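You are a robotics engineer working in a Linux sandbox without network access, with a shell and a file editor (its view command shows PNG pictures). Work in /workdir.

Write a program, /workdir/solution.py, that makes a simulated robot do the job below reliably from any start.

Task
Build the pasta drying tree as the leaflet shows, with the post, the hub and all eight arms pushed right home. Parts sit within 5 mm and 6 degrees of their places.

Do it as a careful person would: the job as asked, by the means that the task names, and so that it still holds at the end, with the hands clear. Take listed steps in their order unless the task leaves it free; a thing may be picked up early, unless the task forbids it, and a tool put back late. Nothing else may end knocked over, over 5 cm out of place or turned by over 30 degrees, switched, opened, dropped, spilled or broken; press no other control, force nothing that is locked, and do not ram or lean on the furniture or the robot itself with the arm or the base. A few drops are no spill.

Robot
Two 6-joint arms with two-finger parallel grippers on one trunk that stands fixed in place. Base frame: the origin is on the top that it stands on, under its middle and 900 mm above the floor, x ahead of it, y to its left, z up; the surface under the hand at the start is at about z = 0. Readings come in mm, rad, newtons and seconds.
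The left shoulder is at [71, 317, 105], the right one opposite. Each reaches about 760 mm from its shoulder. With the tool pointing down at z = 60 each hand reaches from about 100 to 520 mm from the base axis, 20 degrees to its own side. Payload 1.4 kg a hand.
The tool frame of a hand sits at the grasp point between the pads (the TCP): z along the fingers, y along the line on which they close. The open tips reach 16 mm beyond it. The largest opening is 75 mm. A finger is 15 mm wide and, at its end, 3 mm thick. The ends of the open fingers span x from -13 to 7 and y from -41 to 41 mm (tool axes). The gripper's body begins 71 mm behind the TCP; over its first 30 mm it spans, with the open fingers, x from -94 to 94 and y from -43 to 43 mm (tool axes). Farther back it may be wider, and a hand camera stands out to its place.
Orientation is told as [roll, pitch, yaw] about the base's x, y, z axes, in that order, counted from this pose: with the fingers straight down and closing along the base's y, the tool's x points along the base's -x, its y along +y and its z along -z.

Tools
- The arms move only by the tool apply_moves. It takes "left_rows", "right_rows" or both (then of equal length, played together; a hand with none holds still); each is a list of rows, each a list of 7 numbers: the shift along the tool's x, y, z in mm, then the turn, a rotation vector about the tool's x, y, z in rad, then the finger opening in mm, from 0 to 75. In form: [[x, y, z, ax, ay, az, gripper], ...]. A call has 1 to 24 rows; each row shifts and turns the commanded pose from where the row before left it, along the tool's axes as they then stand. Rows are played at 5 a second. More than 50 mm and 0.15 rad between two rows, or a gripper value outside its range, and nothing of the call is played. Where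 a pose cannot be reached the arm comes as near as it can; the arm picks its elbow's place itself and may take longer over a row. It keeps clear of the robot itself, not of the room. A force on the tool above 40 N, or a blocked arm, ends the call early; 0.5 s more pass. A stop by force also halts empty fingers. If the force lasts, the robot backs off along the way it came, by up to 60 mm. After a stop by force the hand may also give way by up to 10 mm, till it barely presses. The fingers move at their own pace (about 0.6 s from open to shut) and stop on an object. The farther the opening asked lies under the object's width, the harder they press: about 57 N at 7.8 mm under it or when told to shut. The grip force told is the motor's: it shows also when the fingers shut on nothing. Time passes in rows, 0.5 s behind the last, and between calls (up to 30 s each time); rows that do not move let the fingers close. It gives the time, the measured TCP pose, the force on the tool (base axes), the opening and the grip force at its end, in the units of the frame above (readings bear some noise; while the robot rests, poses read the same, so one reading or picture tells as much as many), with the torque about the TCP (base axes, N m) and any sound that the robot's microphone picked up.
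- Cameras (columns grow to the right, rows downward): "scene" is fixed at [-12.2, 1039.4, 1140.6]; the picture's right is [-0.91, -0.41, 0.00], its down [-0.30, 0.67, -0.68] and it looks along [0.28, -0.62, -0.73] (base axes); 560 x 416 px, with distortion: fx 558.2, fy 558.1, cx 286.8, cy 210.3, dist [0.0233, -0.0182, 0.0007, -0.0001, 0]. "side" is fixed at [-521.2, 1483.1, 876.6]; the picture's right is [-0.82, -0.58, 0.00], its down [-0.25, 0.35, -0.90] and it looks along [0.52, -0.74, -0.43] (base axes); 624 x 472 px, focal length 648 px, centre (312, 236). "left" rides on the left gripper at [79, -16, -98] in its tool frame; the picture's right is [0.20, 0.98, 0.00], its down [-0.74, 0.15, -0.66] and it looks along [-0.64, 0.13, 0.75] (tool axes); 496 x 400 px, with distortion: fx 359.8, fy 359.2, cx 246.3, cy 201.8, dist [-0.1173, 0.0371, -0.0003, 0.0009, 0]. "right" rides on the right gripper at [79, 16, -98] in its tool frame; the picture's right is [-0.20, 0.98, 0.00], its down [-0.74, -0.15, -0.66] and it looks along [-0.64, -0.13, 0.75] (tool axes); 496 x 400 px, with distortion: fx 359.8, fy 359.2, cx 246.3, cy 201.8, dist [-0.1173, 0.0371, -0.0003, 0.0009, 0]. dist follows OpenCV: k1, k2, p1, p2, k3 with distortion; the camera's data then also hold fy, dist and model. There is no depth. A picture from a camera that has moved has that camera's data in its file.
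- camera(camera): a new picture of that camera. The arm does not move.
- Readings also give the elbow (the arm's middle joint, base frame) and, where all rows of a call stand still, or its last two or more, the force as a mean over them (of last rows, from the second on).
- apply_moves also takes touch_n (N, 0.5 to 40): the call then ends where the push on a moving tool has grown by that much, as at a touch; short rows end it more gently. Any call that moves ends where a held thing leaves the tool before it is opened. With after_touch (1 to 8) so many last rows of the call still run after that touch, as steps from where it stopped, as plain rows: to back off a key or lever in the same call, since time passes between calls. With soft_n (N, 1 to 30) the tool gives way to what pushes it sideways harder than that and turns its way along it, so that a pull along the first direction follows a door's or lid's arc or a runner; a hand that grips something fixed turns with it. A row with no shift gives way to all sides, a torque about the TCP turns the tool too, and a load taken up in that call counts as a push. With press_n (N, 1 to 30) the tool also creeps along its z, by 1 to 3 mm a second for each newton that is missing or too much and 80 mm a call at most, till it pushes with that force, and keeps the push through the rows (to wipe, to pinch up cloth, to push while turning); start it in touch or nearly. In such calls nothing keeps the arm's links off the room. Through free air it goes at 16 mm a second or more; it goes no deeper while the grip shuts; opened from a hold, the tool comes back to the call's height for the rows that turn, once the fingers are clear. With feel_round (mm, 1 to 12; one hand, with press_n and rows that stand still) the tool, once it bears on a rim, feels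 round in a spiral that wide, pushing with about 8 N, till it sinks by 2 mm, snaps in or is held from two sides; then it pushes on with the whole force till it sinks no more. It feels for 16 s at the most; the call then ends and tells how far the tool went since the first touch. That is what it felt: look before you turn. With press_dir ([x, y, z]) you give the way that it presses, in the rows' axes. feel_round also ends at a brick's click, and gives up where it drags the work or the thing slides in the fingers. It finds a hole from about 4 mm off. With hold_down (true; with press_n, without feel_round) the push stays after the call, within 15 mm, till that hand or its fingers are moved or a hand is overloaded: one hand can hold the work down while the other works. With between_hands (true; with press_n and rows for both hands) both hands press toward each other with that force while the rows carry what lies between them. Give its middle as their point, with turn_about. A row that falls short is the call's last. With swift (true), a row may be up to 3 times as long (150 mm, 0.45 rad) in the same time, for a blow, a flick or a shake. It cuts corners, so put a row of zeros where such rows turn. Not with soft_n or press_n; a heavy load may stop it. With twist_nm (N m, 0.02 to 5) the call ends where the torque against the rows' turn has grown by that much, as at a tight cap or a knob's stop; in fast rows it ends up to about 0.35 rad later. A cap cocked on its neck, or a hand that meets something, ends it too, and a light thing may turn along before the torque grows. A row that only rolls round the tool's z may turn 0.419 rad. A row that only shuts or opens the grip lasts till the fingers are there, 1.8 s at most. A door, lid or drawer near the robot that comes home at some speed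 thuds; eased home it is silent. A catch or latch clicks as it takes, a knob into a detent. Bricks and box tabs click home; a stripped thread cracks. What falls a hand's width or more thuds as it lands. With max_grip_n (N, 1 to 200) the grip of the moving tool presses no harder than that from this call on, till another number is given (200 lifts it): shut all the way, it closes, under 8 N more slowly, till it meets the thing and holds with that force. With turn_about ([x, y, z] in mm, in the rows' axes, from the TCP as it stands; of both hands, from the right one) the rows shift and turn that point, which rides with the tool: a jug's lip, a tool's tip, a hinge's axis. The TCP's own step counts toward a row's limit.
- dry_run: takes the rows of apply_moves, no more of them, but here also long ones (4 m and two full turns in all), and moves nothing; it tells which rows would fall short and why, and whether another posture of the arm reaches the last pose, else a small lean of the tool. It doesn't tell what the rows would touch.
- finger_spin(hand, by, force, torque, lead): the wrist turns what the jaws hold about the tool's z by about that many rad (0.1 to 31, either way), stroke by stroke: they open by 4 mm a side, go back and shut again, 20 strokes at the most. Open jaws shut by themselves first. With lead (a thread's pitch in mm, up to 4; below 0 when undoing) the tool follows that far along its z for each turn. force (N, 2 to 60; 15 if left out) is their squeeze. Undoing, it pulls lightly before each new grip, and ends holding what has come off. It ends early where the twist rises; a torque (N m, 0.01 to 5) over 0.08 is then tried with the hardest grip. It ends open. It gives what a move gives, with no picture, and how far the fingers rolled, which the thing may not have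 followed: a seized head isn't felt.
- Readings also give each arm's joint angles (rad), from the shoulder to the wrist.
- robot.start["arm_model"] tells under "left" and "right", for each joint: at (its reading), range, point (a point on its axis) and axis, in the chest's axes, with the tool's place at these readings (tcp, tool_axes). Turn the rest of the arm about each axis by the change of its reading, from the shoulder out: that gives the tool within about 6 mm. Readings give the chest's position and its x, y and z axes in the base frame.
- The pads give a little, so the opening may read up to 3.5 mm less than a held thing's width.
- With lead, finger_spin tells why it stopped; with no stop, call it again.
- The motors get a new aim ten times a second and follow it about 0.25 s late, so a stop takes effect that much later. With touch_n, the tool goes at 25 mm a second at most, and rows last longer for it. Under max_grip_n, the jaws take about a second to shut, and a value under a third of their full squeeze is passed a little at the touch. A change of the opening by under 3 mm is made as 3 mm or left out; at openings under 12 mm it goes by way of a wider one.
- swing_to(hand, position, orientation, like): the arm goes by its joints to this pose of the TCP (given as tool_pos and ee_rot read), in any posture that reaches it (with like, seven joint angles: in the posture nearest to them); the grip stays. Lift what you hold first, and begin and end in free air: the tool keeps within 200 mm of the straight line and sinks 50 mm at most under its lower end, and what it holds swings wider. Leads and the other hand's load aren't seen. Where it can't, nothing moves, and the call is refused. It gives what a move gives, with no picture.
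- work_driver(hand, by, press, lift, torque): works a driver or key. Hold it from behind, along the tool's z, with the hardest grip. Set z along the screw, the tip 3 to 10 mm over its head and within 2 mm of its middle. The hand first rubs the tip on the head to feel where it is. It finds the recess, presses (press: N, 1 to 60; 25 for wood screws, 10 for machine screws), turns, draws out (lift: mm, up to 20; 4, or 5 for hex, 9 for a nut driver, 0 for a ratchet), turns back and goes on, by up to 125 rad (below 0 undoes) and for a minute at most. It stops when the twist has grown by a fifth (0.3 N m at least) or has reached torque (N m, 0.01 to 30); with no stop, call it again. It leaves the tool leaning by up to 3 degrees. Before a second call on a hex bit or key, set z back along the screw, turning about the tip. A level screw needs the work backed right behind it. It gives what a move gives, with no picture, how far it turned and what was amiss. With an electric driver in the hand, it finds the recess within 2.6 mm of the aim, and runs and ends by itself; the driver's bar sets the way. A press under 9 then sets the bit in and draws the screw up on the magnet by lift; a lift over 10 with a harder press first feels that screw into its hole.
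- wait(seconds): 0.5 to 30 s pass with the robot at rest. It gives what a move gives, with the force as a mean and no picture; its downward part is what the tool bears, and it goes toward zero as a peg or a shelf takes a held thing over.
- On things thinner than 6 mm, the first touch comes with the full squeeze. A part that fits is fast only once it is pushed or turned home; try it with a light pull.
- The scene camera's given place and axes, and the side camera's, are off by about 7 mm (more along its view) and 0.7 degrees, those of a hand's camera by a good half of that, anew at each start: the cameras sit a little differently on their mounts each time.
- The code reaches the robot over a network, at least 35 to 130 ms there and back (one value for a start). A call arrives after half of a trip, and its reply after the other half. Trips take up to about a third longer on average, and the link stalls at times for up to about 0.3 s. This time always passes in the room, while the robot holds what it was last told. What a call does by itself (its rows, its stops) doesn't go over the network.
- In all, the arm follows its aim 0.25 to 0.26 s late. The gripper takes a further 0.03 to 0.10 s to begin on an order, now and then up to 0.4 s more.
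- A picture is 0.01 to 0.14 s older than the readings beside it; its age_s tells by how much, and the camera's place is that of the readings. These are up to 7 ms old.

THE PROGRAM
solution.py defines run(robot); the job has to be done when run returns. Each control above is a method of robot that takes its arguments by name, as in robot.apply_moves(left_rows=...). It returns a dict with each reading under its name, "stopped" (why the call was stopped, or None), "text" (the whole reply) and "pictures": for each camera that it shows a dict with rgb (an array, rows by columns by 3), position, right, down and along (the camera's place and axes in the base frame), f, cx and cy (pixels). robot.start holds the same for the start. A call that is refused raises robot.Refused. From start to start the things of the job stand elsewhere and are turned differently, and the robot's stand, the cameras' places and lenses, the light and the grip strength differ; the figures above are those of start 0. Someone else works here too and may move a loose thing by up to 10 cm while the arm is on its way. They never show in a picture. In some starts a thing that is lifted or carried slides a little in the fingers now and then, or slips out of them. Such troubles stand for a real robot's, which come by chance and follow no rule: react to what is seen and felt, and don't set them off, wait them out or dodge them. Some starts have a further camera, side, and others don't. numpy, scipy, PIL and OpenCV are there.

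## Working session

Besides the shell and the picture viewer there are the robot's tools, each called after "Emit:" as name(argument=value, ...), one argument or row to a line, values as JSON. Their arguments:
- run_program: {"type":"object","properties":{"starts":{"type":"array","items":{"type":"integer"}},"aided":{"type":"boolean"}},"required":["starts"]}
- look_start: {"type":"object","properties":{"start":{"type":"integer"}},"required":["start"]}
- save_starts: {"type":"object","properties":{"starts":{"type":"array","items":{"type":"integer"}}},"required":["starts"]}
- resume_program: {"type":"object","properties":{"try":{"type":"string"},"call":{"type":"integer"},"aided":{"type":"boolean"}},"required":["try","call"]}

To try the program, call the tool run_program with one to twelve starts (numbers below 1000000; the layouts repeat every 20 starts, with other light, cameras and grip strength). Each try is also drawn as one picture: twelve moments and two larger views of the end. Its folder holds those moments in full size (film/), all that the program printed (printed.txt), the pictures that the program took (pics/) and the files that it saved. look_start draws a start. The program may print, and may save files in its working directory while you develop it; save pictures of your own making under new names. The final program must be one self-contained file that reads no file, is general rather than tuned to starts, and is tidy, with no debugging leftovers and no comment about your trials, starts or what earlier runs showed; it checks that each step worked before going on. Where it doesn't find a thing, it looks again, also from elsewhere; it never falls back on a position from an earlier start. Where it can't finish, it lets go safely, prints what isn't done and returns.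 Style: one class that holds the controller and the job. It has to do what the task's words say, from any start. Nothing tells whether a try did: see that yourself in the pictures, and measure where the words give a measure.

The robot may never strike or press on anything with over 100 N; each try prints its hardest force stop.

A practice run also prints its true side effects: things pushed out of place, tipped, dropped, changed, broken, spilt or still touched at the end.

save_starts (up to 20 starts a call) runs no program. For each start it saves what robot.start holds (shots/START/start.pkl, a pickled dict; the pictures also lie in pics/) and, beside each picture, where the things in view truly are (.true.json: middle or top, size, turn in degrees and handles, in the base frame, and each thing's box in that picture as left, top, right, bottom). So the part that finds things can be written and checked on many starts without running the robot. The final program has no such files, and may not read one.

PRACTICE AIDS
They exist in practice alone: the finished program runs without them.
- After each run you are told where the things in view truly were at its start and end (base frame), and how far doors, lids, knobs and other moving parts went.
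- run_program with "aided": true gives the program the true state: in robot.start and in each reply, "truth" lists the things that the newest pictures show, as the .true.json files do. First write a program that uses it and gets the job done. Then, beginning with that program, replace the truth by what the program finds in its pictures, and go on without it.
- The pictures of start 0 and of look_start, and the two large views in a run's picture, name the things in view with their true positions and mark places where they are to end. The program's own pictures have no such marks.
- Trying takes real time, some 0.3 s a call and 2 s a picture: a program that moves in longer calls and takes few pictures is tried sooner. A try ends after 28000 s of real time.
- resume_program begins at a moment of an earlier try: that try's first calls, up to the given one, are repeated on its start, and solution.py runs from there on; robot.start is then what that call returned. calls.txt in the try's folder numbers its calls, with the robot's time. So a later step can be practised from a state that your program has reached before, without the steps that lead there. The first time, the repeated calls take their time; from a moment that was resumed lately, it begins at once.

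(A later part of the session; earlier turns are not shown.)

View /workdir/tmp/z.png

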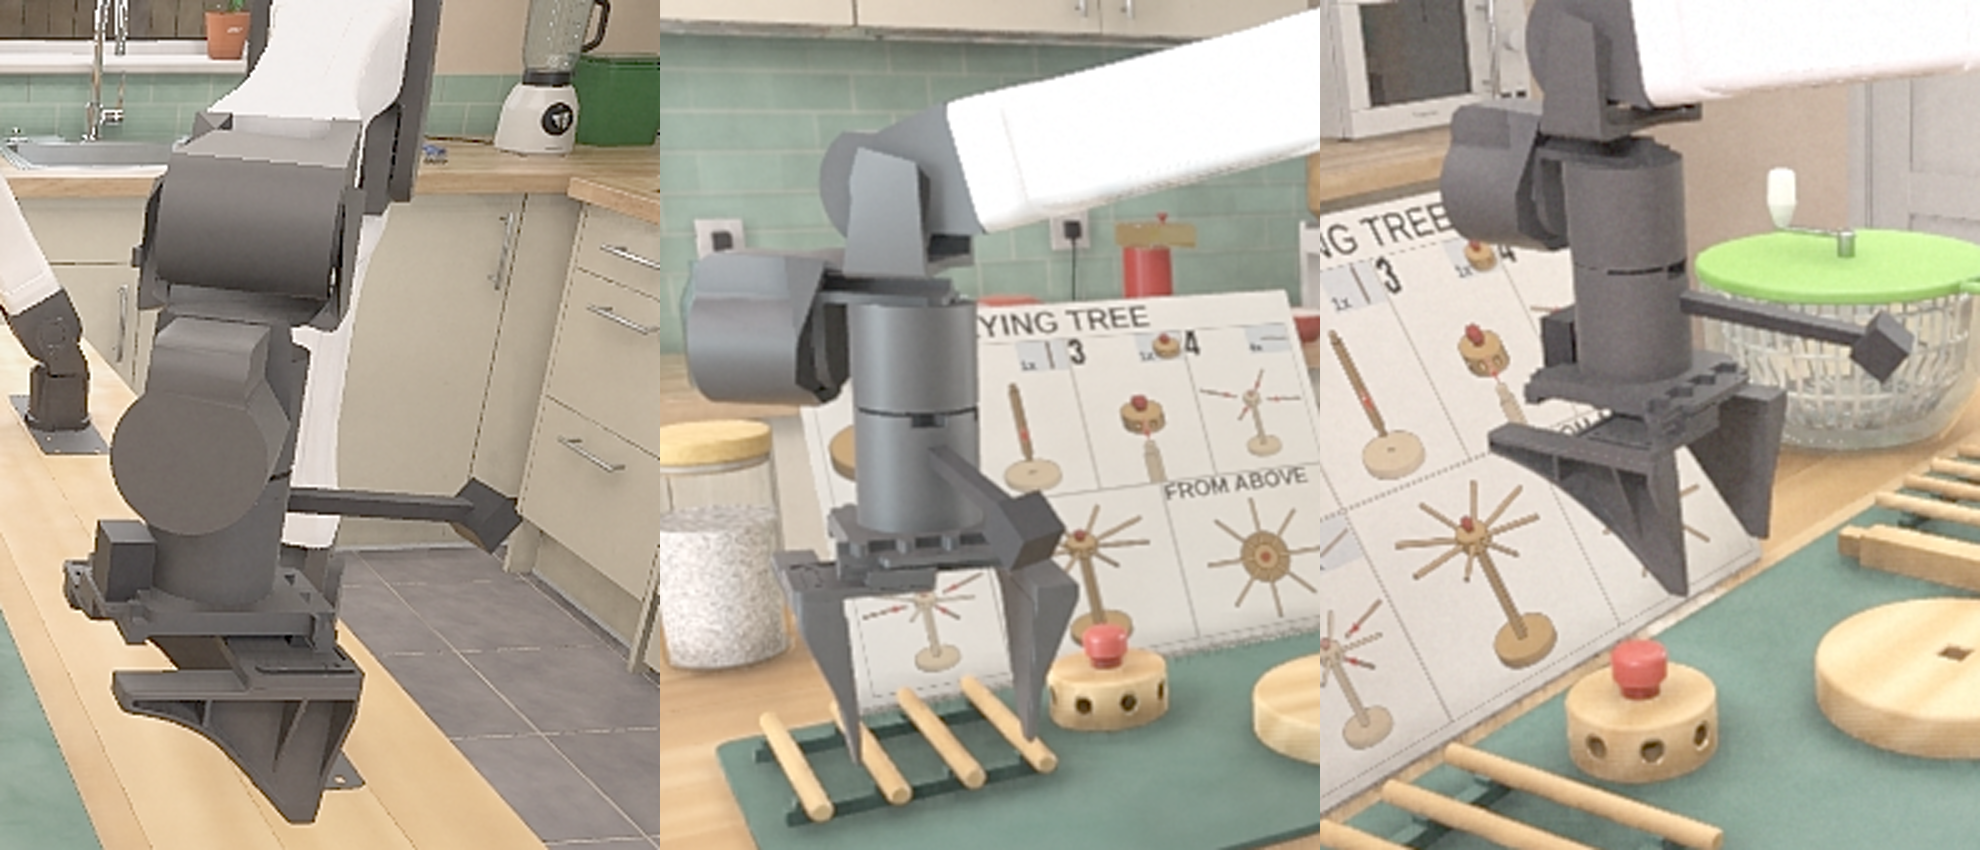

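View /workdir/tmp/z2.png

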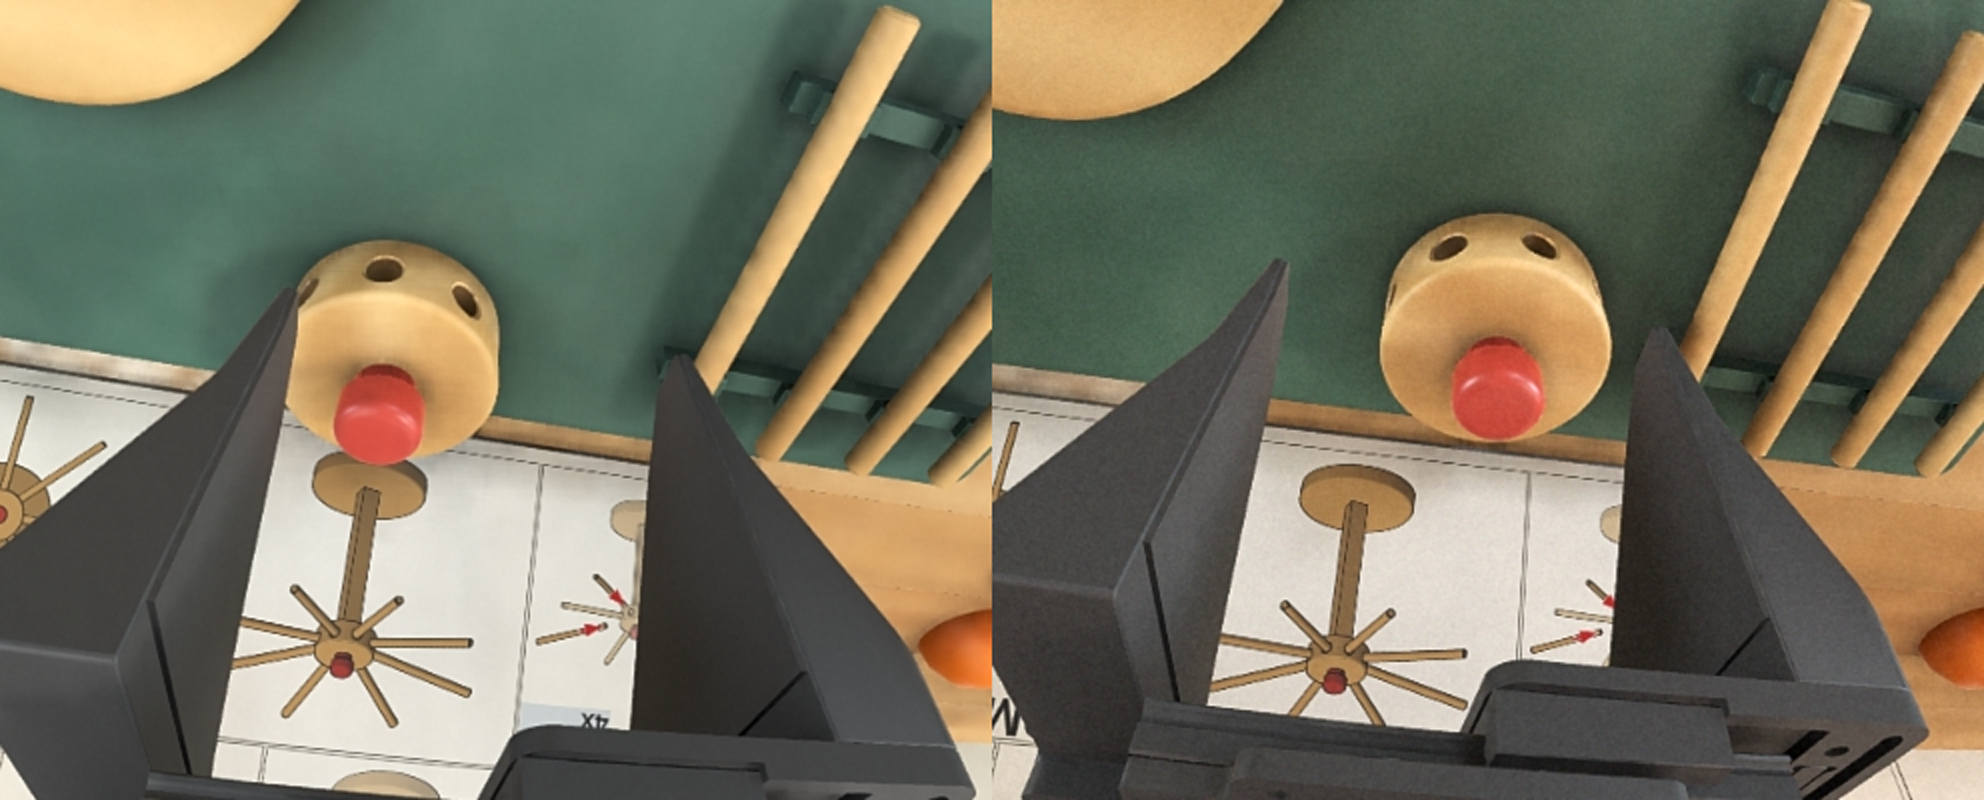

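```bash
cd /workdir; mkdir -p dev; cat > dev/kin.py <<'EOF'
import numpy as np
from scipy.spatial.transform import Rotation as Rot

DOWN = np.diag([-1.0, 1.0, -1.0])
JI = [0, 1, 3, 4, 5, 6]

def rot(v):
    v = np.asarray(v, float)
    a = np.sqrt(v @ v)
    if a < 1e-12:
        return np.eye(3)
    x, y, z = v / a
    K = np.array([[0, -z, y], [z, 0, -x], [-y, x, 0]])
    return np.eye(3) + np.sin(a) * K + (1 - np.cos(a)) * K @ K

def rotvec(R):
    return Rot.from_matrix(R).as_rotvec()

def pose(R=None, p=(0, 0, 0)):
    T = np.eye(4)
    if R is not None:
        T[:3, :3] = R
    T[:3, 3] = p
    return T

def inv(T):
    return pose(T[:3, :3].T, -T[:3, :3].T @ T[:3, 3])

def rpy2R(r):
    return Rot.from_euler('xyz', r).as_matrix() @ DOWN

def R2rpy(R):
    return Rot.from_matrix(R @ DOWN).as_euler('xyz')

def ortho(R):
    u, _, vt = np.linalg.svd(R)
    return u @ vt

class Arm:
    def __init__(self, start, hand):
        m = start['arm_model'][hand]
        C = np.array(start['chest axes']).T
        c = np.array(start['chest position'])
        self.q0 = np.array(m['at'])[JI]
        self.lim = np.array(m['range'])[JI]
        self.pt = np.array(m['point'])[JI] @ C.T + c
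        ax = np.array(m['axis'])[JI] @ C.T
        self.ax = ax / np.linalg.norm(ax, axis=1)[:, None]
        self.T0 = pose(ortho(C @ np.array(m['tool_axes']).T), C @ m['tcp'] + c)
    def frames(self, q):
        T = np.eye(4); out = []
        for i in range(6):
            R = rot(self.ax[i] * (q[i] - self.q0[i]))
            T = T @ pose(R, self.pt[i] - R @ self.pt[i])
            out.append(T)
        return out
    def fk(self, q):
        return self.frames(q)[-1] @ self.T0
    def jac(self, q):
        F = self.frames(q)
        T = F[-1] @ self.T0
        J = np.zeros((6, 6))
        for i in range(6):
            a = F[i][:3, :3] @ self.ax[i]
            p = F[i][:3, :3] @ self.pt[i] + F[i][:3, 3]
            J[:3, i] = np.cross(a, T[:3, 3] - p)
            J[3:, i] = a
        return T, J
    def ik(self, T, q, margin=0.02, it=60):
        q = np.array(q, float)
        W = np.array([1, 1, 1, 200, 200, 200.])
        for _ in range(it):
            C, J = self.jac(q)
            e = np.r_[T[:3, 3] - C[:3, 3], rotvec(T[:3, :3] @ C[:3, :3].T)] * W
            if np.abs(e).max() < 0.02:
                break
            J = J * W[:, None]
            d = np.linalg.solve(J.T @ J + 25 * np.eye(6), J.T @ e)
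            d *= min(1, 0.4 / np.abs(d).max())
            q = np.clip(q + d, self.lim[:, 0] + margin, self.lim[:, 1] - margin)
        return q, np.linalg.norm(e)

def read_pose(r, h):
    return pose(rpy2R(r[h + '_ee_rot']), r[h + '_tool_pos'])

def read_q(r, h):
    return np.array(r[h + '_joint angles'])[JI]

def cam_pose(p):
    return pose(ortho(np.array([p['right'], p['down'], p['along']]).T), p['position'])
EOF
python3 -c "
import sys; sys.path.insert(0,'dev')
from kin import *
import pickle
np.set_printoptions(suppress=True,precision=3,linewidth=150)
for i in range(20):
    s=pickle.load(open(f'shots/{i}/start.pkl','rb'))
    for h in ('left','right'):
        A=Arm(s,h); T=read_pose(s,h)
        X=inv(T)@cam_pose(s['pictures'][h])
        p=s['pictures'][h]
        print(i,h,X[:3,3],X[:3,2],X[:3,0],p['f'],p['cx'],p['cy'],p['dist'][:2],(A.fk(read_q(s,h))-T)[:3,3])
"
```

```text
0 left [ 78.479 -16.13  -97.814] [-0.641  0.135  0.756] [ 0.203  0.979 -0.002] 359.8 246.3 201.8 [-0.117  0.037] [ 0.031  0.04  -0.042]
0 right [ 78.296  16.195 -97.871] [-0.642 -0.133  0.755] [-0.203  0.979 -0.001] 359.8 246.3 201.8 [-0.117  0.037] [ 0.224 -0.572 -0.182]
1 left [ 78.655 -16.073 -97.876] [-0.643  0.132  0.754] [0.202 0.979 0.001] 359.8 246.3 201.8 [-0.117  0.037] [-0.041 -0.368  0.192]
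1 right [ 78.128  16.24  -97.706] [-0.642 -0.135  0.755] [-0.203  0.979  0.002] 359.8 246.3 201.8 [-0.117  0.037] [ 0.396 -0.696 -0.197]
2 left [ 78.08  -16.131 -97.915] [-0.643  0.134  0.754] [ 0.202  0.979 -0.001] 359.8 246.3 201.8 [-0.117  0.037] [0.294 0.048 0.219]
2 right [ 78.869  16.202 -97.757] [-0.645 -0.133  0.753] [-0.205  0.979 -0.002] 359.8 246.3 201.8 [-0.117  0.037] [ 0.144 -0.258  0.307]
3 left [ 78.281 -16.43  -97.917] [-0.643  0.133  0.754] [0.204 0.979 0.002] 359.8 246.3 201.8 [-0.117  0.037] [ 0.136  0.353 -0.169]
3 right [ 78.561  16.247 -97.762] [-0.643 -0.134  0.754] [-0.203  0.979  0.001] 359.8 246.3 201.8 [-0.117  0.037] [ 0.152  0.141 -0.329]
4 left [ 78.958 -16.201 -97.922] [-0.643  0.134  0.754] [ 0.204  0.979 -0.001] 359.8 246.3 201.8 [-0.117  0.037] [0.152 0.336 0.33 ]
4 right [ 78.489  16.7   -97.986] [-0.644 -0.132  0.754] [-0.203  0.979 -0.002] 359.8 246.3 201.8 [-0.117  0.037] [-0.041  0.082  0.199]
5 left [ 78.763 -16.299 -98.181] [-0.643  0.132  0.755] [ 0.202  0.979 -0.   ] 359.8 246.3 201.8 [-0.117  0.037] [ 0.055 -0.022 -0.074]
5 right [ 78.596  16.068 -97.815] [-0.643 -0.133  0.754] [-0.203  0.979 -0.   ] 359.8 246.3 201.8 [-0.117  0.037] [ 0.297 -0.632 -0.046]
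6 left [ 78.652 -16.355 -98.177] [-0.641  0.133  0.756] [0.204 0.979 0.   ] 359.8 246.3 201.8 [-0.117  0.037] [ 0.158  0.523 -0.055]
6 right [ 78.687  16.096 -97.673] [-0.642 -0.133  0.755] [-0.202  0.979  0.   ] 359.8 246.3 201.8 [-0.117  0.037] [ 0.192 -0.335 -0.03 ]
7 left [ 78.772 -16.325 -97.868] [-0.643  0.133  0.754] [0.203 0.979 0.001] 359.8 246.3 201.8 [-0.117  0.037] [0.102 0.36  0.176]
7 right [ 78.909  16.243 -97.794] [-0.644 -0.133  0.753] [-0.202  0.979  0.   ] 359.8 246.3 201.8 [-0.117  0.037] [ 0.079 -0.08   0.171]
8 left [ 78.015 -16.175 -98.016] [-0.641  0.133  0.756] [0.205 0.979 0.001] 359.8 246.3 201.8 [-0.117  0.037] [ 0.211  0.065 -0.061]
8 right [ 78.659  16.252 -97.914] [-0.643 -0.132  0.754] [-0.201  0.98  -0.   ] 359.8 246.3 201.8 [-0.117  0.037] [-0.076  0.173  0.062]
9 left [ 79.061 -16.496 -97.968] [-0.643  0.131  0.754] [0.201 0.98  0.001] 359.8 246.3 201.8 [-0.117  0.037] [-0.253  0.001  0.119]
9 right [ 78.689  16.294 -97.835] [-0.642 -0.134  0.755] [-0.204  0.979  0.001] 359.8 246.3 201.8 [-0.117  0.037] [-0.059 -0.057  0.092]
10 left [ 77.2   -16.598 -96.522] [-0.643  0.134  0.754] [ 0.203  0.979 -0.001] 359.8 246.3 201.8 [-0.117  0.037] [-0.175  0.2   -0.284]
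10 right [ 78.883  16.172 -98.134] [-0.643 -0.133  0.754] [-0.203  0.979 -0.001] 359.8 246.3 201.8 [-0.117  0.037] [-0.123  0.032  0.293]
11 left [ 78.379 -16.03  -97.814] [-0.643  0.133  0.754] [0.204 0.979 0.001] 359.8 246.3 201.8 [-0.117  0.037] [-0.102  0.398 -0.026]
11 right [ 78.289  16.1   -97.766] [-0.643 -0.132  0.754] [-0.202  0.979 -0.001] 359.8 246.3 201.8 [-0.117  0.037] [-0.366  0.013 -0.093]
12 left [ 79.039 -16.569 -98.204] [-0.642  0.133  0.755] [0.205 0.979 0.002] 359.8 246.3 201.8 [-0.117  0.037] [-0.056  0.257  0.3  ]
12 right [ 79.088  16.391 -97.457] [-0.643 -0.134  0.754] [-0.202  0.979  0.002] 359.8 246.3 201.8 [-0.117  0.037] [-0.047 -0.215 -0.095]
13 left [ 78.195 -16.155 -97.737] [-0.643  0.131  0.755] [0.201 0.98  0.002] 359.8 246.3 201.8 [-0.117  0.037] [ 0.18  -0.211 -0.103]
13 right [ 78.866  16.003 -97.51 ] [-0.642 -0.134  0.755] [-0.204  0.979  0.001] 359.8 246.3 201.8 [-0.117  0.037] [-0.128 -0.143 -0.117]
14 left [ 78.544 -16.384 -98.038] [-0.643  0.133  0.754] [0.204 0.979 0.001] 359.8 246.3 201.8 [-0.117  0.037] [-0.277  0.134  0.061]
14 right [ 78.774  16.297 -97.715] [-0.644 -0.134  0.753] [-0.203  0.979  0.001] 359.8 246.3 201.8 [-0.117  0.037] [-0.118 -0.213 -0.326]
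15 left [ 78.678 -16.228 -97.936] [-0.643  0.133  0.754] [0.203 0.979 0.001] 359.8 246.3 201.8 [-0.117  0.037] [-0.048 -0.245 -0.098]
15 right [ 78.517  16.338 -97.777] [-0.642 -0.133  0.755] [-0.202  0.979  0.   ] 359.8 246.3 201.8 [-0.117  0.037] [ 0.004 -0.428 -0.101]
16 left [ 78.935 -16.476 -97.977] [-0.642  0.136  0.754] [ 0.206  0.979 -0.001] 359.8 246.3 201.8 [-0.117  0.037] [-0.271 -0.061  0.431]
16 right [ 78.391  16.095 -97.814] [-0.643 -0.131  0.755] [-0.201  0.98  -0.001] 359.8 246.3 201.8 [-0.117  0.037] [-0.54  -0.039 -0.474]
17 left [ 79.047 -16.38  -97.759] [-0.643  0.133  0.754] [0.203 0.979 0.   ] 359.8 246.3 201.8 [-0.117  0.037] [ 0.052 -0.273 -0.408]
17 right [ 78.479  16.269 -97.84 ] [-0.643 -0.133  0.754] [-0.202  0.979  0.001] 359.8 246.3 201.8 [-0.117  0.037] [ 0.202  0.18  -0.296]
18 left [ 78.845 -16.18  -97.88 ] [-0.644  0.132  0.754] [0.204 0.979 0.002] 359.8 246.3 201.8 [-0.117  0.037] [-0.283 -0.006 -0.554]
18 right [ 78.782  16.4   -97.951] [-0.644 -0.134  0.753] [-0.203  0.979  0.001] 359.8 246.3 201.8 [-0.117  0.037] [-0.378 -0.29  -0.377]
19 left [ 78.742 -16.485 -97.86 ] [-0.643  0.134  0.754] [ 0.203  0.979 -0.001] 359.8 246.3 201.8 [-0.117  0.037] [ 0.367 -0.284  0.133]
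19 right [ 78.811  16.543 -97.693] [-0.644 -0.133  0.753] [-0.203  0.979 -0.001] 359.8 246.3 201.8 [-0.117  0.037] [ 0.459 -0.137 -0.138]
```

```bash
cd /workdir; cat > dev/xp.py <<'EOF'
import pickle, numpy as np
from kin import *
np.set_printoptions(suppress=True, precision=2, linewidth=170)

class X:
    """Exploration helper: keeps the commanded pose and logs everything."""
    def __init__(self, robot):
        self.robot = robot
        self.r = robot.start
        self.log = [('start', {}, robot.start)]
        s = robot.start
        if 'arm_model' not in s:
            s = pickle.load(open('/workdir/shots/0/start.pkl', 'rb'))
        self.arm = {h: Arm(s, h) for h in ('left', 'right')}
        self.cmd = {h: read_pose(self.r, h) for h in self.arm}
        self.grip = {h: 75.0 for h in self.arm}
    def call(self, name, **kw):
        r = getattr(self.robot, name)(**kw)
        self.log.append((name, kw, r))
        if 'left_tool_pos' in r:
            self.r = r
        return r
    def save(self):
        pickle.dump(self.log, open('log.pkl', 'wb'))
    def T(self, h): return read_pose(self.r, h)
    def q(self, h): return read_q(self.r, h)
    def rows(self, h, Ts, grip=None):
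        out = []
        g = self.grip[h] if grip is None else grip
        C = self.cmd[h]
        for T in Ts:
            D = inv(C) @ T
            out.append([float(v) for v in np.r_[D[:3, 3], rotvec(D[:3, :3]), g]])
            C = T
        self.cmd[h] = C; self.grip[h] = g
        return out
    def line(self, h, T, step=25, astep=0.12, grip=None, still=2, **kw):
        C = self.cmd[h]
        v = rotvec(C[:3, :3].T @ T[:3, :3]); d = T[:3, 3] - C[:3, 3]
        n = int(max(1, np.ceil(np.linalg.norm(d) / step), np.ceil(np.linalg.norm(v) / astep)))
        Ts = [pose(C[:3, :3] @ rot(v * k / n), C[:3, 3] + d * k / n) for k in range(1, n + 1)] + [T] * still
        return self.play(h, Ts, grip, **kw)
    def play(self, h, Ts, grip=None, **kw):
        for i in range(0, len(Ts), 24):
            r = self.call('apply_moves', **{h + '_rows': self.rows(h, Ts[i:i + 24], grip)}, **kw)
            self.rep(h)
            if r['stopped']:
                break
        return r
    def joint(self, h, T, q=None, grip=None, still=2, **kw):
        A = self.arm[h]
        q0, _ = A.ik(self.cmd[h], self.q(h), margin=0)
        q1, e = A.ik(T, q0 if q is None else q)
        if e > 1: print('IK miss', e)
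        n = 1
        while True:
            Ts = [A.fk(q0 + (q1 - q0) * k / n) for k in range(n + 1)]
            if all(np.linalg.norm((inv(a) @ b)[:3, 3]) < 30 and np.linalg.norm(rotvec((inv(a) @ b)[:3, :3])) < 0.13 for a, b in zip(Ts, Ts[1:])): break
            n += 1
        return self.play(h, Ts[1:] + [Ts[-1]] * still, grip, **kw)
    def rep(self, h):
        r = self.r; T = self.T(h); C = self.cmd[h]
        print(len(self.log) - 1, h[0], 't', r['time_s'], 'p', T[:3, 3], 'err', T[:3, 3] - C[:3, 3], np.degrees(rotvec(T[:3, :3] @ C[:3, :3].T)), 'F', r[h + '_contact_force'], 'w', r[h + '_gripper_width'], r['stopped'] or '', list(r.get('pictures', {})))
    def cam(self, c):
        return self.call('camera', camera=c)

def tool(p, yaw=0, pitch=0, roll=0):
    """pitch: degrees from straight down towards the yaw direction."""
    y, t, r = np.radians([yaw, pitch, roll])
    return pose(rot([0, 0, y]) @ rot([0, -t, 0]) @ DOWN @ rot([0, 0, r]), p)
EOF
cat > solution.py <<'EOF'
import sys, os
sys.path.insert(0, '/workdir/dev')
from xp import *

def run(robot):
    print(os.getcwd(), [a for a in dir(robot) if not a.startswith('_')])
    x = X(robot)
    h = 'left'
    try:
        r = x.line(h, tool([398, 297, 170]))
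        print(r['text']); print({k: v for k, v in r.items() if k not in ('text', 'pictures')})
        r = x.cam('left'); print(r['text']); print(list(r))
        x.joint(h, tool([420, 250, 230], 0, 40, 0)); x.cam('left')
        x.joint(h, tool([480, 250, 170], 0, 30, 0)); x.cam('left')
        x.joint(h, tool([480, 150, 170], 0, 30, 0)); x.cam('left')
        x.joint(h, tool([300, 170, 150], 0, 0, 0)); x.cam('left')
        x.joint(h, tool([330, 170, 70], 0, -20, 0)); x.cam('left')
        x.joint(h, tool([300, 170, 150], 0, 0, 0))
        x.joint(h, tool([260, 20, 120], 0, 0, 0)); x.cam('left')
        x.joint(h, tool([240, 20, 70], 0, 0, 0)); x.cam('left')
        for k in range(4):
            r = x.call('apply_moves', left_rows=[[0, 0, 0, 0, 0, 0, 75]]); x.rep(h)
        x.line(h, tool([240, 20, 100], 0, 0, 0), grip=30); x.cam('left')
        x.line(h, tool([240, 20, 100], 0, 0, 0), grip=12); x.cam('left')
        x.line(h, tool([240, 20, 100], 0, 0, 0), grip=0); x.cam('left')
        x.cam('scene'); x.cam('side')
        r = x.call('dry_run', left_rows=[[0, 0, -300, 0, 0, 0, 75]]); print(r)
    finally:
        x.save()
EOF
```

```text
(no output)
```

Emit:
run_program(
  starts=[1],
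  aided=true,
)

```text
start 1: the program crashed; ended at 1 s after 3 calls; force stops 0; side effects: none; picture: runs/003_start1/film.png
truly, at the start (base frame, mm): drying tree post middle [360.0, 20.0, 20.0], turned -90.0 degrees; drying tree hub middle [485.0, 276.0, 38.0], turned 10.0 degrees; drying arm middle [420.0, 394.0, 24.0], turned -90.0 degrees; drying arm middle [420.0, 438.0, 24.0], turned -90.0 degrees; drying arm middle [420.0, 482.0, 24.0], turned -90.0 degrees; drying arm middle [420.0, 526.0, 24.0], turned -90.0 degrees; drying arm middle [420.0, -56.0, 24.0], turned -90.0 degrees; drying arm middle [420.0, -100.0, 24.0], turned -90.0 degrees; drying arm middle [420.0, -144.0, 24.0], turned -90.0 degrees; drying arm middle [420.0, -188.0, 24.0], turned -90.0 degrees; green pastry board middle [365.0, 170.0, 12.0], turned -90.0 degrees; drying tree foot middle [325.0, 170.0, 21.0], turned -90.0 degrees; pasta dough piece middle [320.0, -410.0, 8.0], turned 100.0 degrees; drying tree leaflet middle [640.0, 250.0, 133.0], turned -90.0 degrees; salad spinner lid middle [658.0, -270.0, 143.0], turned to -0.0 degrees (shut 0.0, open 100.0); spinner basket middle [660.0, -270.0, 57.0], turned to 0.0 degrees (shut 0.0, open 360.0)
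truly, at the end (base frame, mm): drying tree post middle [360.0, 20.0, 20.0], turned -90.0 degrees; drying tree hub middle [485.0, 276.0, 38.0], turned 10.0 degrees; drying arm middle [420.0, 394.0, 24.0], turned -90.0 degrees; drying arm middle [420.0, 438.0, 24.0], turned -90.0 degrees; drying arm middle [420.0, 482.0, 24.0], turned -90.0 degrees; drying arm middle [420.0, 526.0, 24.0], turned -90.0 degrees; drying arm middle [420.0, -56.0, 24.0], turned -90.0 degrees; drying arm middle [420.0, -100.0, 24.0], turned -90.0 degrees; drying arm middle [420.0, -144.0, 24.0], turned -90.0 degrees; drying arm middle [420.0, -188.0, 24.0], turned -90.0 degrees; pasta dough piece middle [320.0, -410.0, 8.0], turned 100.0 degrees; drying tree foot middle [325.0, 170.0, 21.0], turned -90.0 degrees; green pastry board middle [365.0, 170.0, 12.0], turned -90.0 degrees; drying tree leaflet middle [640.0, 250.0, 133.0], turned -90.0 degrees; salad spinner lid middle [658.0, -270.0, 143.0], turned to -0.0 degrees (shut 0.0, open 100.0); spinner basket middle [660.0, -270.0, 57.0], turned to 0.0 degrees (shut 0.0, open 360.0)
truly, parts that move: salad spinner lid turns from 0 (shut) to 100 (open) degrees: -0 at the start, -0 to -0 on the way, -0 at the end; spinner basket turns from 0 (shut) to 360 (open) degrees: 0 at the start, 0 to 0 on the way, 0 at the end
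'name': 'drying arm', 'centre': [420.0, -100.0, 24.0], 'size': [12.0, 12.0, 170.0], 'yaw': -90.0, 'tilt': 90, 'foot_top_z': [17.0, 31.0]}, {'name': 'drying arm', 'centre': [420.0, -144.0, 24.0], 'size': [12.0, 12.0, 170.0], 'yaw': -90.0, 'tilt': 90, 'foot_top_z': [17.0, 31.0]}, {'name': 'drying arm', 'centre': [420.0, -188.0, 24.0], 'size': [12.0, 12.0, 170.0], 'yaw': -90.0, 'tilt': 90, 'foot_top_z': [17.0, 31.0]}, {'name': 'pasta dough piece', 'centre': [320.0, -410.0, 8.0], 'size': [85.0, 70.0, 16.0], 'yaw': 100.0, 'tilt': 0, 'foot_top_z': [0.0, 16.0]}, {'name': 'drying tree foot', 'centre': [325.0, 170.0, 21.0], 'size': [160.0, 160.0, 26.0], 'yaw': -90.0, 'tilt': 0, 'foot_top_z': [8.0, 34.0]}, {'name': 'green pastry board', 'centre': [365.0, 170.0, 12.0], 'size': [780.0, 320.0, 23.0], 'yaw': -90.0, 'tilt': 0, 'foot_top_z': [0.0, 23.0]}, {'name': 'drying tree leaflet', 'centre': [640.0, 250.0, 133.0], 'size': [420.0, 193.0, 265.0], 'yaw': -90.0, 'tilt': 0, 'foot_top_z': [0.0, 265.0]}, {'name': 'salad spinner lid', 'centre': [658.0, -270.0, 143.0], 'handles': [[506.0, -270.0, 143.0]], 'moves': 'turns', 'axis': [0.0, 1.0, 0.0], 'pivot': [798.0, -270.0, 142.0], 'now': -0.0, 'shut_open': [0.0, 100.0]}, {'name': 'spinner basket', 'centre': [660.0, -270.0, 57.0], 'moves': 'turns', 'axis': [0.0, 0.0, 1.0], 'pivot': [660.0, -270.0, 20.0], 'now': 0.0, 'shut_open': [0.0, 360.0]}]}
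taken
['stopped', 'text', 'taken', 'truth', 'pictures']
Traceback (most recent call last):
  File "solution.py", line 13, in run
    x.joint(h, tool([420, 250, 230], 0, 40, 0)); x.cam('left')
    ~~~~~~~^^^^^^^^^^^^^^^^^^^^^^^^^^^^^^^^^^^^
  File "/workdir/dev/xp.py", line 60, in joint
    return self.play(h, Ts[1:] + [Ts[-1]] * still, grip, **kw)
           ~~~~~~~~~^^^^^^^^^^^^^^^^^^^^^^^^^^^^^^^^^^^^^^^^^^
  File "/workdir/dev/xp.py", line 45, in play
    r = self.call('apply_moves', **{h + '_rows': self.rows(h, Ts[i:i + 24], grip)}, **kw)
  File "/workdir/dev/xp.py", line 18, in call
    r = getattr(self.robot, name)(**kw)
Refused: row 1 steps farther than a row can; nothing moved
```

```bash
cd /workdir; ls -R runs/003_start1; cut -c1-600 runs/003_start1/printed.txt | head -50; cat runs/003_start1/calls.txt
```

```text
runs/003_start1:
calls.txt
film
film.png
log.pkl
pics
printed.txt
solution.py

runs/003_start1/film:
00_0s.png
01_0s.png
02_0s.png
03_0s.png
04_0s.png
05_0s.png
06_1s.png
07_1s.png
08_1s.png
09_1s.png
10_1s.png
11_1s.png

runs/003_start1/pics:
000_left.json
000_left.png
000_right.json
000_right.png
000_scene.json
000_scene.png
000_side.json
000_side.png
002_left.json
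002_left.png
/workdir/runs/003_start1 ['Refused', 'start']
1 l t 1.0 p [398.  295.6 154. ] err [  0.   -1.4 -16. ] [-0.17 -0.4  -0.  ] F [-3.1, 0.2, -2.1] w 75.0  []
time_s: 1.0
left_tool_pos: [398.0, 295.6, 154.0]
left_ee_rot: [-0.003, -0.007, 0.0]
left_contact_force: [-3.1, 0.2, -2.1]
left_wrist_torque: [-0.01, -0.03, -0.01]
left_gripper_width: 75.0
left_finger_force: 0.0
left_joint angles: [0.01, 0.445, 0.0, 1.161, 1.529, 1.567, 0.01]
left_elbow: [194.0, 299.1, 342.8]
left hand out of reach, approached as far as the arm can: row 2 (row 2: joint 4 at its end (1 is at the shoulder); short by 16.0 mm and 0.0 rad)
right_tool_pos: [399.0, -297.3, 130.9]
right_ee_rot: [0.003, -0.005, -0.005]
right_contact_force: [-0.6, -0.2, -0.3]
right_wrist_torque: [0.01, -0.05, -0.01]
right_gripper_width: 75.0
right_finger_force: 0.0
right_joint angles: [0.005, 0.433, 0.0, 1.271, 1.431, 1.567, 0.01]
right_elbow: [191.1, -299.1, 345.0]
left joints allow a turn about the tool's z of: [2.094, -2.094]
chest position: [0.2, -0.2, 105.3]
chest axes: [[1.0, 0.0, 0.0], [0.0, 1.0, 0.0], [0.0, 0.0, 1.0]]
{'stopped': None, 'time_s': 1.0, 'left_tool_pos': [398.0, 295.6, 154.0], 'left_ee_rot': [-0.003, -0.007, 0.0], 'left_contact_force': [-3.1, 0.2, -2.1], 'left_wrist_torque': [-0.01, -0.03, -0.01], 'left_gripper_width': 75.0, 'left_finger_force': 0.0, 'left_joint angles': [0.01, 0.445, 0.0, 1.161, 1.529, 1.567, 0.01], 'left_elbow': [194.0, 299.1, 342.8], 'left hand out of reach, approached as far as the arm can': 'row 2 (row 2: joint 4 at its end (1 is at the shoulder); short by 16.0 mm and 0.0 rad)', 'right_tool_pos': [399.0, -297.3, 130.9], 'right_ee_rot': [0.003, -0.005, -0.005], 'right_conta
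taken
['stopped', 'text', 'taken', 'truth', 'pictures']
Traceback (most recent call last):
  File "solution.py", line 13, in run
    x.joint(h, tool([420, 250, 230], 0, 40, 0)); x.cam('left')
    ~~~~~~~^^^^^^^^^^^^^^^^^^^^^^^^^^^^^^^^^^^^
  File "/workdir/dev/xp.py", line 60, in joint
    return self.play(h, Ts[1:] + [Ts[-1]] * still, grip, **kw)
           ~~~~~~~~~^^^^^^^^^^^^^^^^^^^^^^^^^^^^^^^^^^^^^^^^^^
  File "/workdir/dev/xp.py", line 45, in play
    r = self.call('apply_moves', **{h + '_rows': self.rows(h, Ts[i:i + 24], grip)}, **kw)
  File "/workdir/dev/xp.py", line 18, in call
    r = getattr(self.robot, name)(**kw)
Refused: row 1 steps farther than a row can; nothing moved
1 1.0 s apply_moves
2 1.1 s camera
```

```bash
cd /workdir; python3 - <<'EOF'
s=open('dev/xp.py').read()
s=s.replace("""            if r['stopped']:
                break""","""            if r['stopped'] or any('out of reach' in k for k in r):
                print([(k, v) for k, v in r.items() if 'out of reach' in k])
                self.cmd[h] = self.T(h)
                break""")
s=s.replace("r['stopped'] or '', list(r.get('pictures', {})))","r['stopped'] or '', [v for k, v in r.items() if 'sound' in k or 'hear' in k])")
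open('dev/xp.py','w').write(s)
EOF
cat > solution.py <<'EOF'
import sys, os
sys.path.insert(0, '/workdir/dev')
from xp import *

def run(robot):
    x = X(robot)
    h = 'left'
    try:
        x.joint(h, tool([420, 250, 230], 0, 40, 0)); x.cam('left')
        x.joint(h, tool([480, 300, 170], 0, 30, 0)); x.cam('left')
        x.joint(h, tool([480, 170, 170], 0, 30, 0)); x.cam('left')
        x.joint(h, tool([300, 170, 140], 0, 0, 0)); x.cam('left')
        x.joint(h, tool([330, 170, 70], 0, -20, 0)); x.cam('left')
        x.joint(h, tool([300, 170, 140], 0, 0, 0))
        x.joint(h, tool([260, 20, 120], 0, 0, 0)); x.cam('left')
        x.joint(h, tool([240, 20, 70], 0, 0, 0)); x.cam('left')
        for k in range(4):
            r = x.call('apply_moves', left_rows=[[0, 0, 0, 0, 0, 0, 75]]); x.rep(h)
        x.line(h, tool([240, 20, 100], 0, 0, 0), grip=30); x.cam('left')
        x.line(h, tool([240, 20, 100], 0, 0, 0), grip=12); x.cam('left')
        x.line(h, tool([240, 20, 100], 0, 0, 0), grip=0); x.cam('left')
        x.cam('scene'); x.cam('side')
        r = x.call('dry_run', left_rows=[[0, 0, -300, 0, 0, 0, 75]]); print(r['text'])
    finally:
        x.save()
EOF
```

```text
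(no output)
```

Emit:
run_program(
  starts=[1],
  aided=true,
)

```text
start 1: the program ran to its end; ended at 24 s after 28 calls; force stops 0; side effects: none; picture: runs/004_start1/film.png
truly, at the start (base frame, mm): drying tree post middle [360.0, 20.0, 20.0], turned -90.0 degrees; drying tree hub middle [485.0, 276.0, 38.0], turned 10.0 degrees; drying arm middle [420.0, 394.0, 24.0], turned -90.0 degrees; drying arm middle [420.0, 438.0, 24.0], turned -90.0 degrees; drying arm middle [420.0, 482.0, 24.0], turned -90.0 degrees; drying arm middle [420.0, 526.0, 24.0], turned -90.0 degrees; drying arm middle [420.0, -56.0, 24.0], turned -90.0 degrees; drying arm middle [420.0, -100.0, 24.0], turned -90.0 degrees; drying arm middle [420.0, -144.0, 24.0], turned -90.0 degrees; drying arm middle [420.0, -188.0, 24.0], turned -90.0 degrees; green pastry board middle [365.0, 170.0, 12.0], turned -90.0 degrees; drying tree foot middle [325.0, 170.0, 21.0], turned -90.0 degrees; pasta dough piece middle [320.0, -410.0, 8.0], turned 100.0 degrees; drying tree leaflet middle [640.0, 250.0, 133.0], turned -90.0 degrees; salad spinner lid middle [658.0, -270.0, 143.0], turned to -0.0 degrees (shut 0.0, open 100.0); spinner basket middle [660.0, -270.0, 57.0], turned to 0.0 degrees (shut 0.0, open 360.0)
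truly, at the end (base frame, mm): drying tree post middle [360.0, 20.0, 20.0], turned -90.0 degrees; drying tree hub middle [485.0, 276.0, 38.0], turned 10.0 degrees; drying arm middle [420.0, 394.0, 24.0], turned -90.0 degrees; drying arm middle [420.0, 438.0, 24.0], turned -90.0 degrees; drying arm middle [420.0, 482.0, 24.0], turned -90.0 degrees; drying arm middle [420.0, 526.0, 24.0], turned -90.0 degrees; drying arm middle [420.0, -56.0, 24.0], turned -90.0 degrees; drying arm middle [420.0, -100.0, 24.0], turned -90.0 degrees; drying arm middle [420.0, -144.0, 24.0], turned -90.0 degrees; drying arm middle [420.0, -188.0, 24.0], turned -90.0 degrees; pasta dough piece middle [320.0, -410.0, 8.0], turned 100.0 degrees; drying tree foot middle [325.0, 170.0, 21.0], turned -90.0 degrees; green pastry board middle [365.0, 170.0, 12.0], turned -90.0 degrees; salad spinner lid middle [658.0, -270.0, 143.0], turned to -0.0 degrees (shut 0.0, open 100.0); spinner basket middle [660.0, -270.0, 57.0], turned to 0.0 degrees (shut 0.0, open 360.0); salad spinner middle [669.0, -270.0, 70.0], turned -90.0 degrees
truly, parts that move: salad spinner lid turns from 0 (shut) to 100 (open) degrees: -0 at the start, -0 to -0 on the way, -0 at the end; spinner basket turns from 0 (shut) to 360 (open) degrees: 0 at the start, 0 to 0 on the way, 0 at the end
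1 l t 2.2 p [419.5 250.9 228.4] err [-0.5  0.9 -1.6] [-0.04  0.29 -0.21] F [1.0, -0.2, 0.5] w 75.0  []
3 l t 4.1 p [481.1 301.4 170.7] err [1.1 1.4 0.7] [ 0.25 -0.02  0.43] F [2.8, 0.0, 1.3] w 75.0  []
5 l t 6.2 p [479.9 168.8 170.3] err [-0.09 -1.2   0.3 ] [-0.1  -0.31 -0.46] F [-3.1, 1.0, -1.6] w 75.0  []
7 l t 8.7 p [300.4 169.9 137.8] err [ 0.4 -0.1 -2.2] [ 0.23 -0.29 -0.17] F [0.5, 0.2, -0.1] w 75.0  []
9 l t 10.4 p [329.8 169.7  70.9] err [-0.2 -0.3  0.9] [ 0.59 -0.4   0.19] F [-0.4, -0.8, 1.4] w 75.0  []
11 l t 12.1 p [299.7 169.7 139.3] err [-0.3 -0.3 -0.7] [-0.29  0.17 -0.11] F [-0.2, 0.9, -0.5] w 75.0  []
12 l t 14.2 p [258.4  20.6 120.9] err [-1.6  0.6  0.9] [-0.17  0.4  -0.17] F [-1.3, 2.6, -0.7] w 75.0  []
14 l t 15.7 p [239.6  20.3  68.6] err [-0.4  0.3 -1.4] [-0.11  0.52 -0.11] F [2.1, -1.5, 1.1] w 75.0  []
16 l t 16.6 p [239.6  20.3  68.6] err [-0.4  0.3 -1.4] [-0.11  0.52 -0.11] F [0.4, -1.9, 0.0] w 75.0  []
17 l t 17.4 p [239.6  20.3  68.6] err [-0.4  0.3 -1.4] [-0.11  0.52 -0.11] F [1.6, -1.7, 0.5] w 75.0  []
18 l t 18.2 p [239.5  20.4  68.6] err [-0.5  0.4 -1.4] [-0.11  0.52 -0.11] F [1.7, -1.0, -0.1] w 75.0  []
19 l t 19.0 p [239.5  20.4  68.6] err [-0.5  0.4 -1.4] [-0.11  0.52 -0.11] F [1.7, -1.2, -0.6] w 75.0  []
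20 l t 20.4 p [240.5  18.6  98.7] err [ 0.5 -1.4 -1.3] [-0.17 -0.17 -0.  ] F [1.1, -1.9, 1.1] w 30.2  []
22 l t 21.9 p [240.8  19.   98.8] err [ 0.8 -1.  -1.2] [ 0.   -0.11  0.11] F [0.6, 1.1, 0.1] w 12.3  []
24 l t 23.3 p [241.   19.1  98.9] err [ 1.  -0.9 -1.1] [-0.11 -0.11  0.11] F [-1.5, -0.2, 0.4] w 0.0  []
left hand would fall short: row 1 (row 1: joint 4 at its end (1 is at the shoulder); short by 236.0 mm and 0.0 rad; no clear posture reaches the last pose from here)
```

```bash
cd /workdir; cat > dev/mont.py <<'EOF'
import sys, cv2, numpy as np, glob, os
def mont(files, out, cols=3, sc=1.0, gam=1.0):
    ims=[]
    for f in files:
        im=cv2.imread(f) if isinstance(f,str) else f
        if gam!=1: im=(255*(im/255.)**gam).astype(np.uint8)
        if sc!=1: im=cv2.resize(im,None,fx=sc,fy=sc,interpolation=cv2.INTER_CUBIC if sc>1 else cv2.INTER_AREA)
        im=im.copy()
        if isinstance(f,str): cv2.putText(im,os.path.basename(f)[:-4],(3,14),0,0.5,(255,255,0),1)
        ims.append(im)
    H=max(i.shape[0] for i in ims); W=max(i.shape[1] for i in ims)
    rows=(len(ims)+cols-1)//cols
    M=np.zeros((rows*H,cols*W,3),np.uint8)
    for k,i in enumerate(ims): M[k//cols*H:k//cols*H+i.shape[0],k%cols*W:k%cols*W+i.shape[1]]=i
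    cv2.imwrite(out,M)
if __name__=='__main__':
    run=glob.glob(f'/workdir/runs/{int(sys.argv[1]):03d}_*')[0]
    cols=int(sys.argv[2]); sc=float(sys.argv[3])
    fs=[]
    for a in sys.argv[4:]:
        fs+=sorted(glob.glob(f'{run}/pics/{int(a):03d}_*.png')) if a.isdigit() else sorted(glob.glob(f'{run}/{a}'))
    mont(fs,'/workdir/tmp/m.png',cols,sc)
EOF
ls runs/004_start1/pics | grep png | tr '\n' ' '; python3 dev/mont.py 4 3 1.3 2 4 6 8 10 13; cp tmp/m.png tmp/m1.png; python3 dev/mont.py 4 2 1.6 15 21 23 25
```

```text
000_left.png 000_right.png 000_scene.png 000_side.png 002_left.png 004_left.png 007_left.png 009_left.png 011_left.png 015_left.png 017_left.png 024_left.png 026_left.png 029_left.png 030_scene.png 031_side.png 
```

View /workdir/tmp/m1.png

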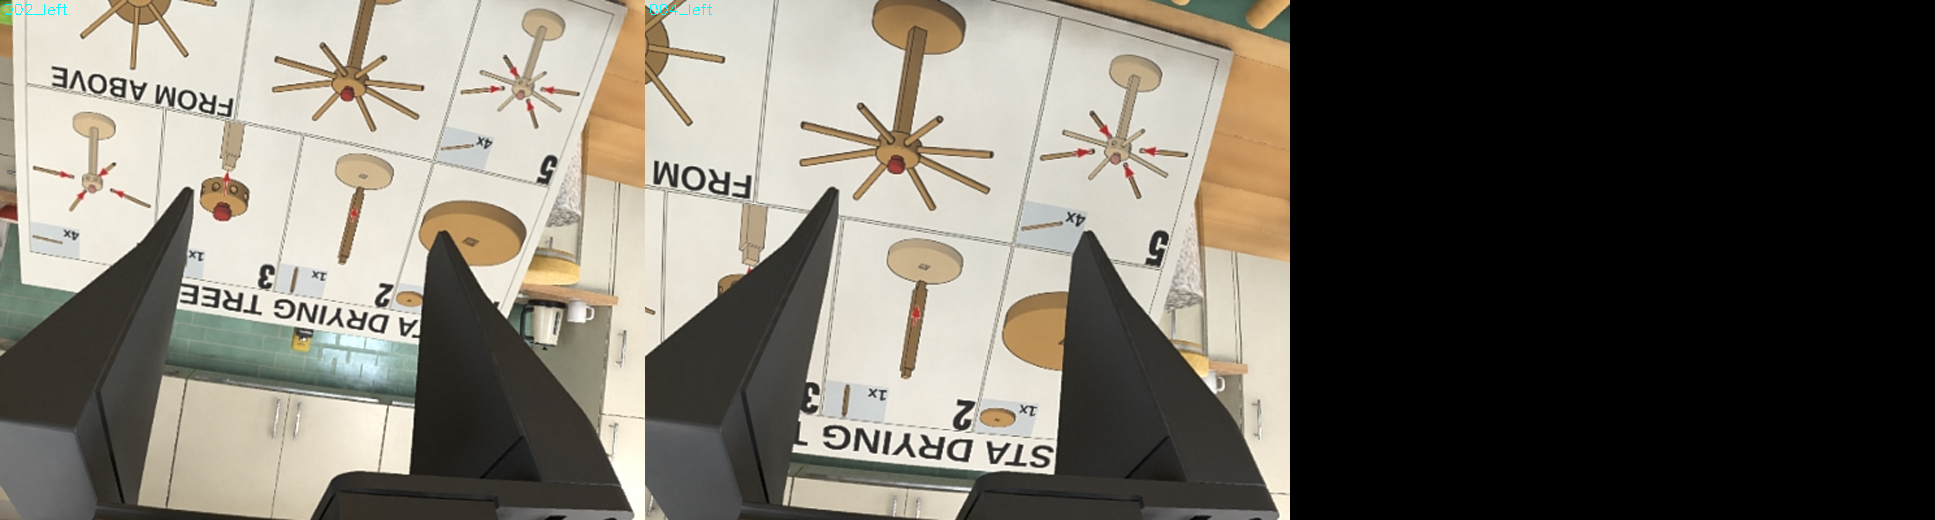

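View /workdir/tmp/m.png

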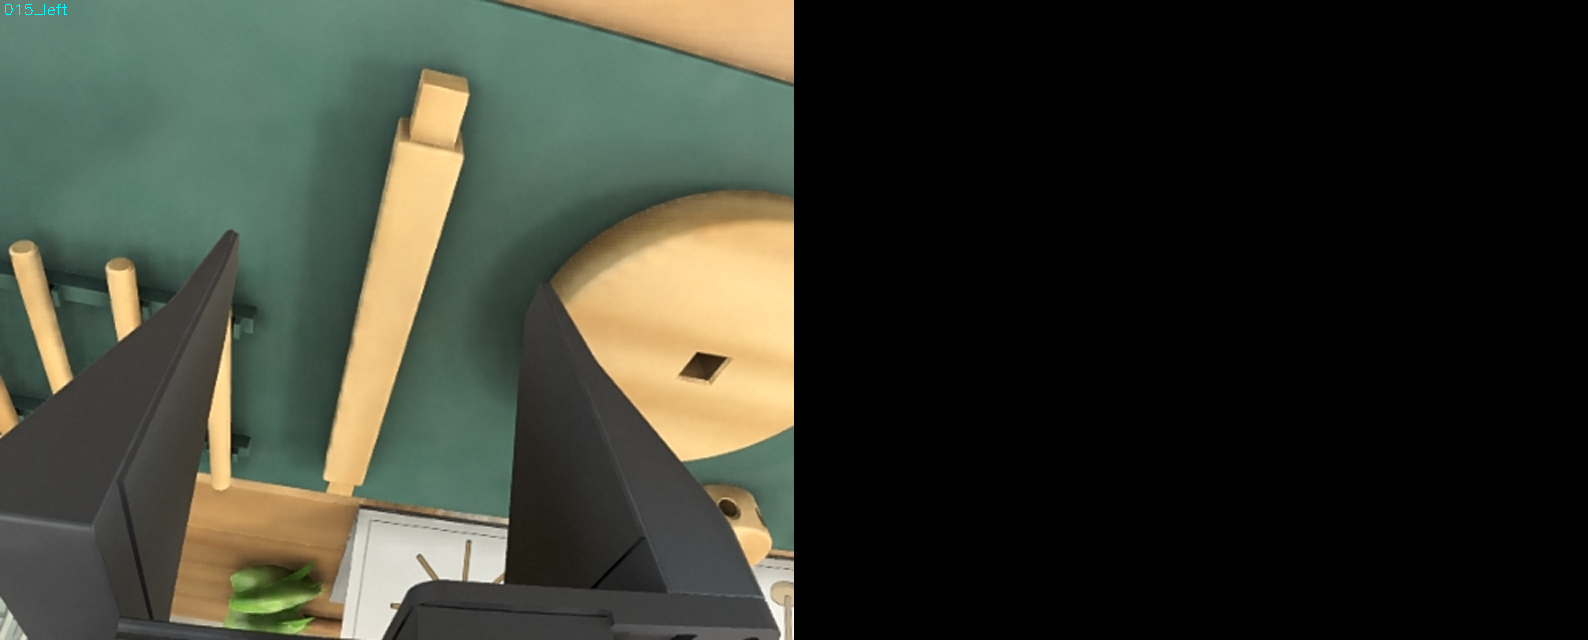

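```bash
cd /workdir; python3 dev/mont.py 4 3 1.3 9 11 17 24 26 29; python3 -c "
import cv2
a=cv2.imread('runs/004_start1/pics/007_left.png')[::-1,::-1]
b=cv2.imread('runs/004_start1/pics/002_left.png')[::-1,::-1]
import numpy as np
cv2.imwrite('tmp/m1.png',cv2.resize(np.hstack([a[100:],b[100:]]),None,fx=2,fy=2,interpolation=cv2.INTER_CUBIC))"; cat runs/004_start1/calls.txt | tr '\n' ';'
```

```text
1 2.2 s apply_moves;2 2.3 s camera;3 4.1 s apply_moves;4 4.2 s camera;5 6.2 s apply_moves;6 6.3 s camera;7 8.7 s apply_moves;8 8.8 s camera;9 10.4 s apply_moves;10 10.4 s camera;11 12.1 s apply_moves;12 14.2 s apply_moves;13 14.3 s camera;14 15.7 s apply_moves;15 15.8 s camera;16 16.6 s apply_moves;17 17.4 s apply_moves;18 18.2 s apply_moves;19 19.0 s apply_moves;20 20.4 s apply_moves;21 20.4 s camera;22 21.9 s apply_moves;23 21.9 s camera;24 23.3 s apply_moves;25 23.4 s camera;26 23.5 s camera;27 23.6 s camera;28 23.7 s dry_run;
```

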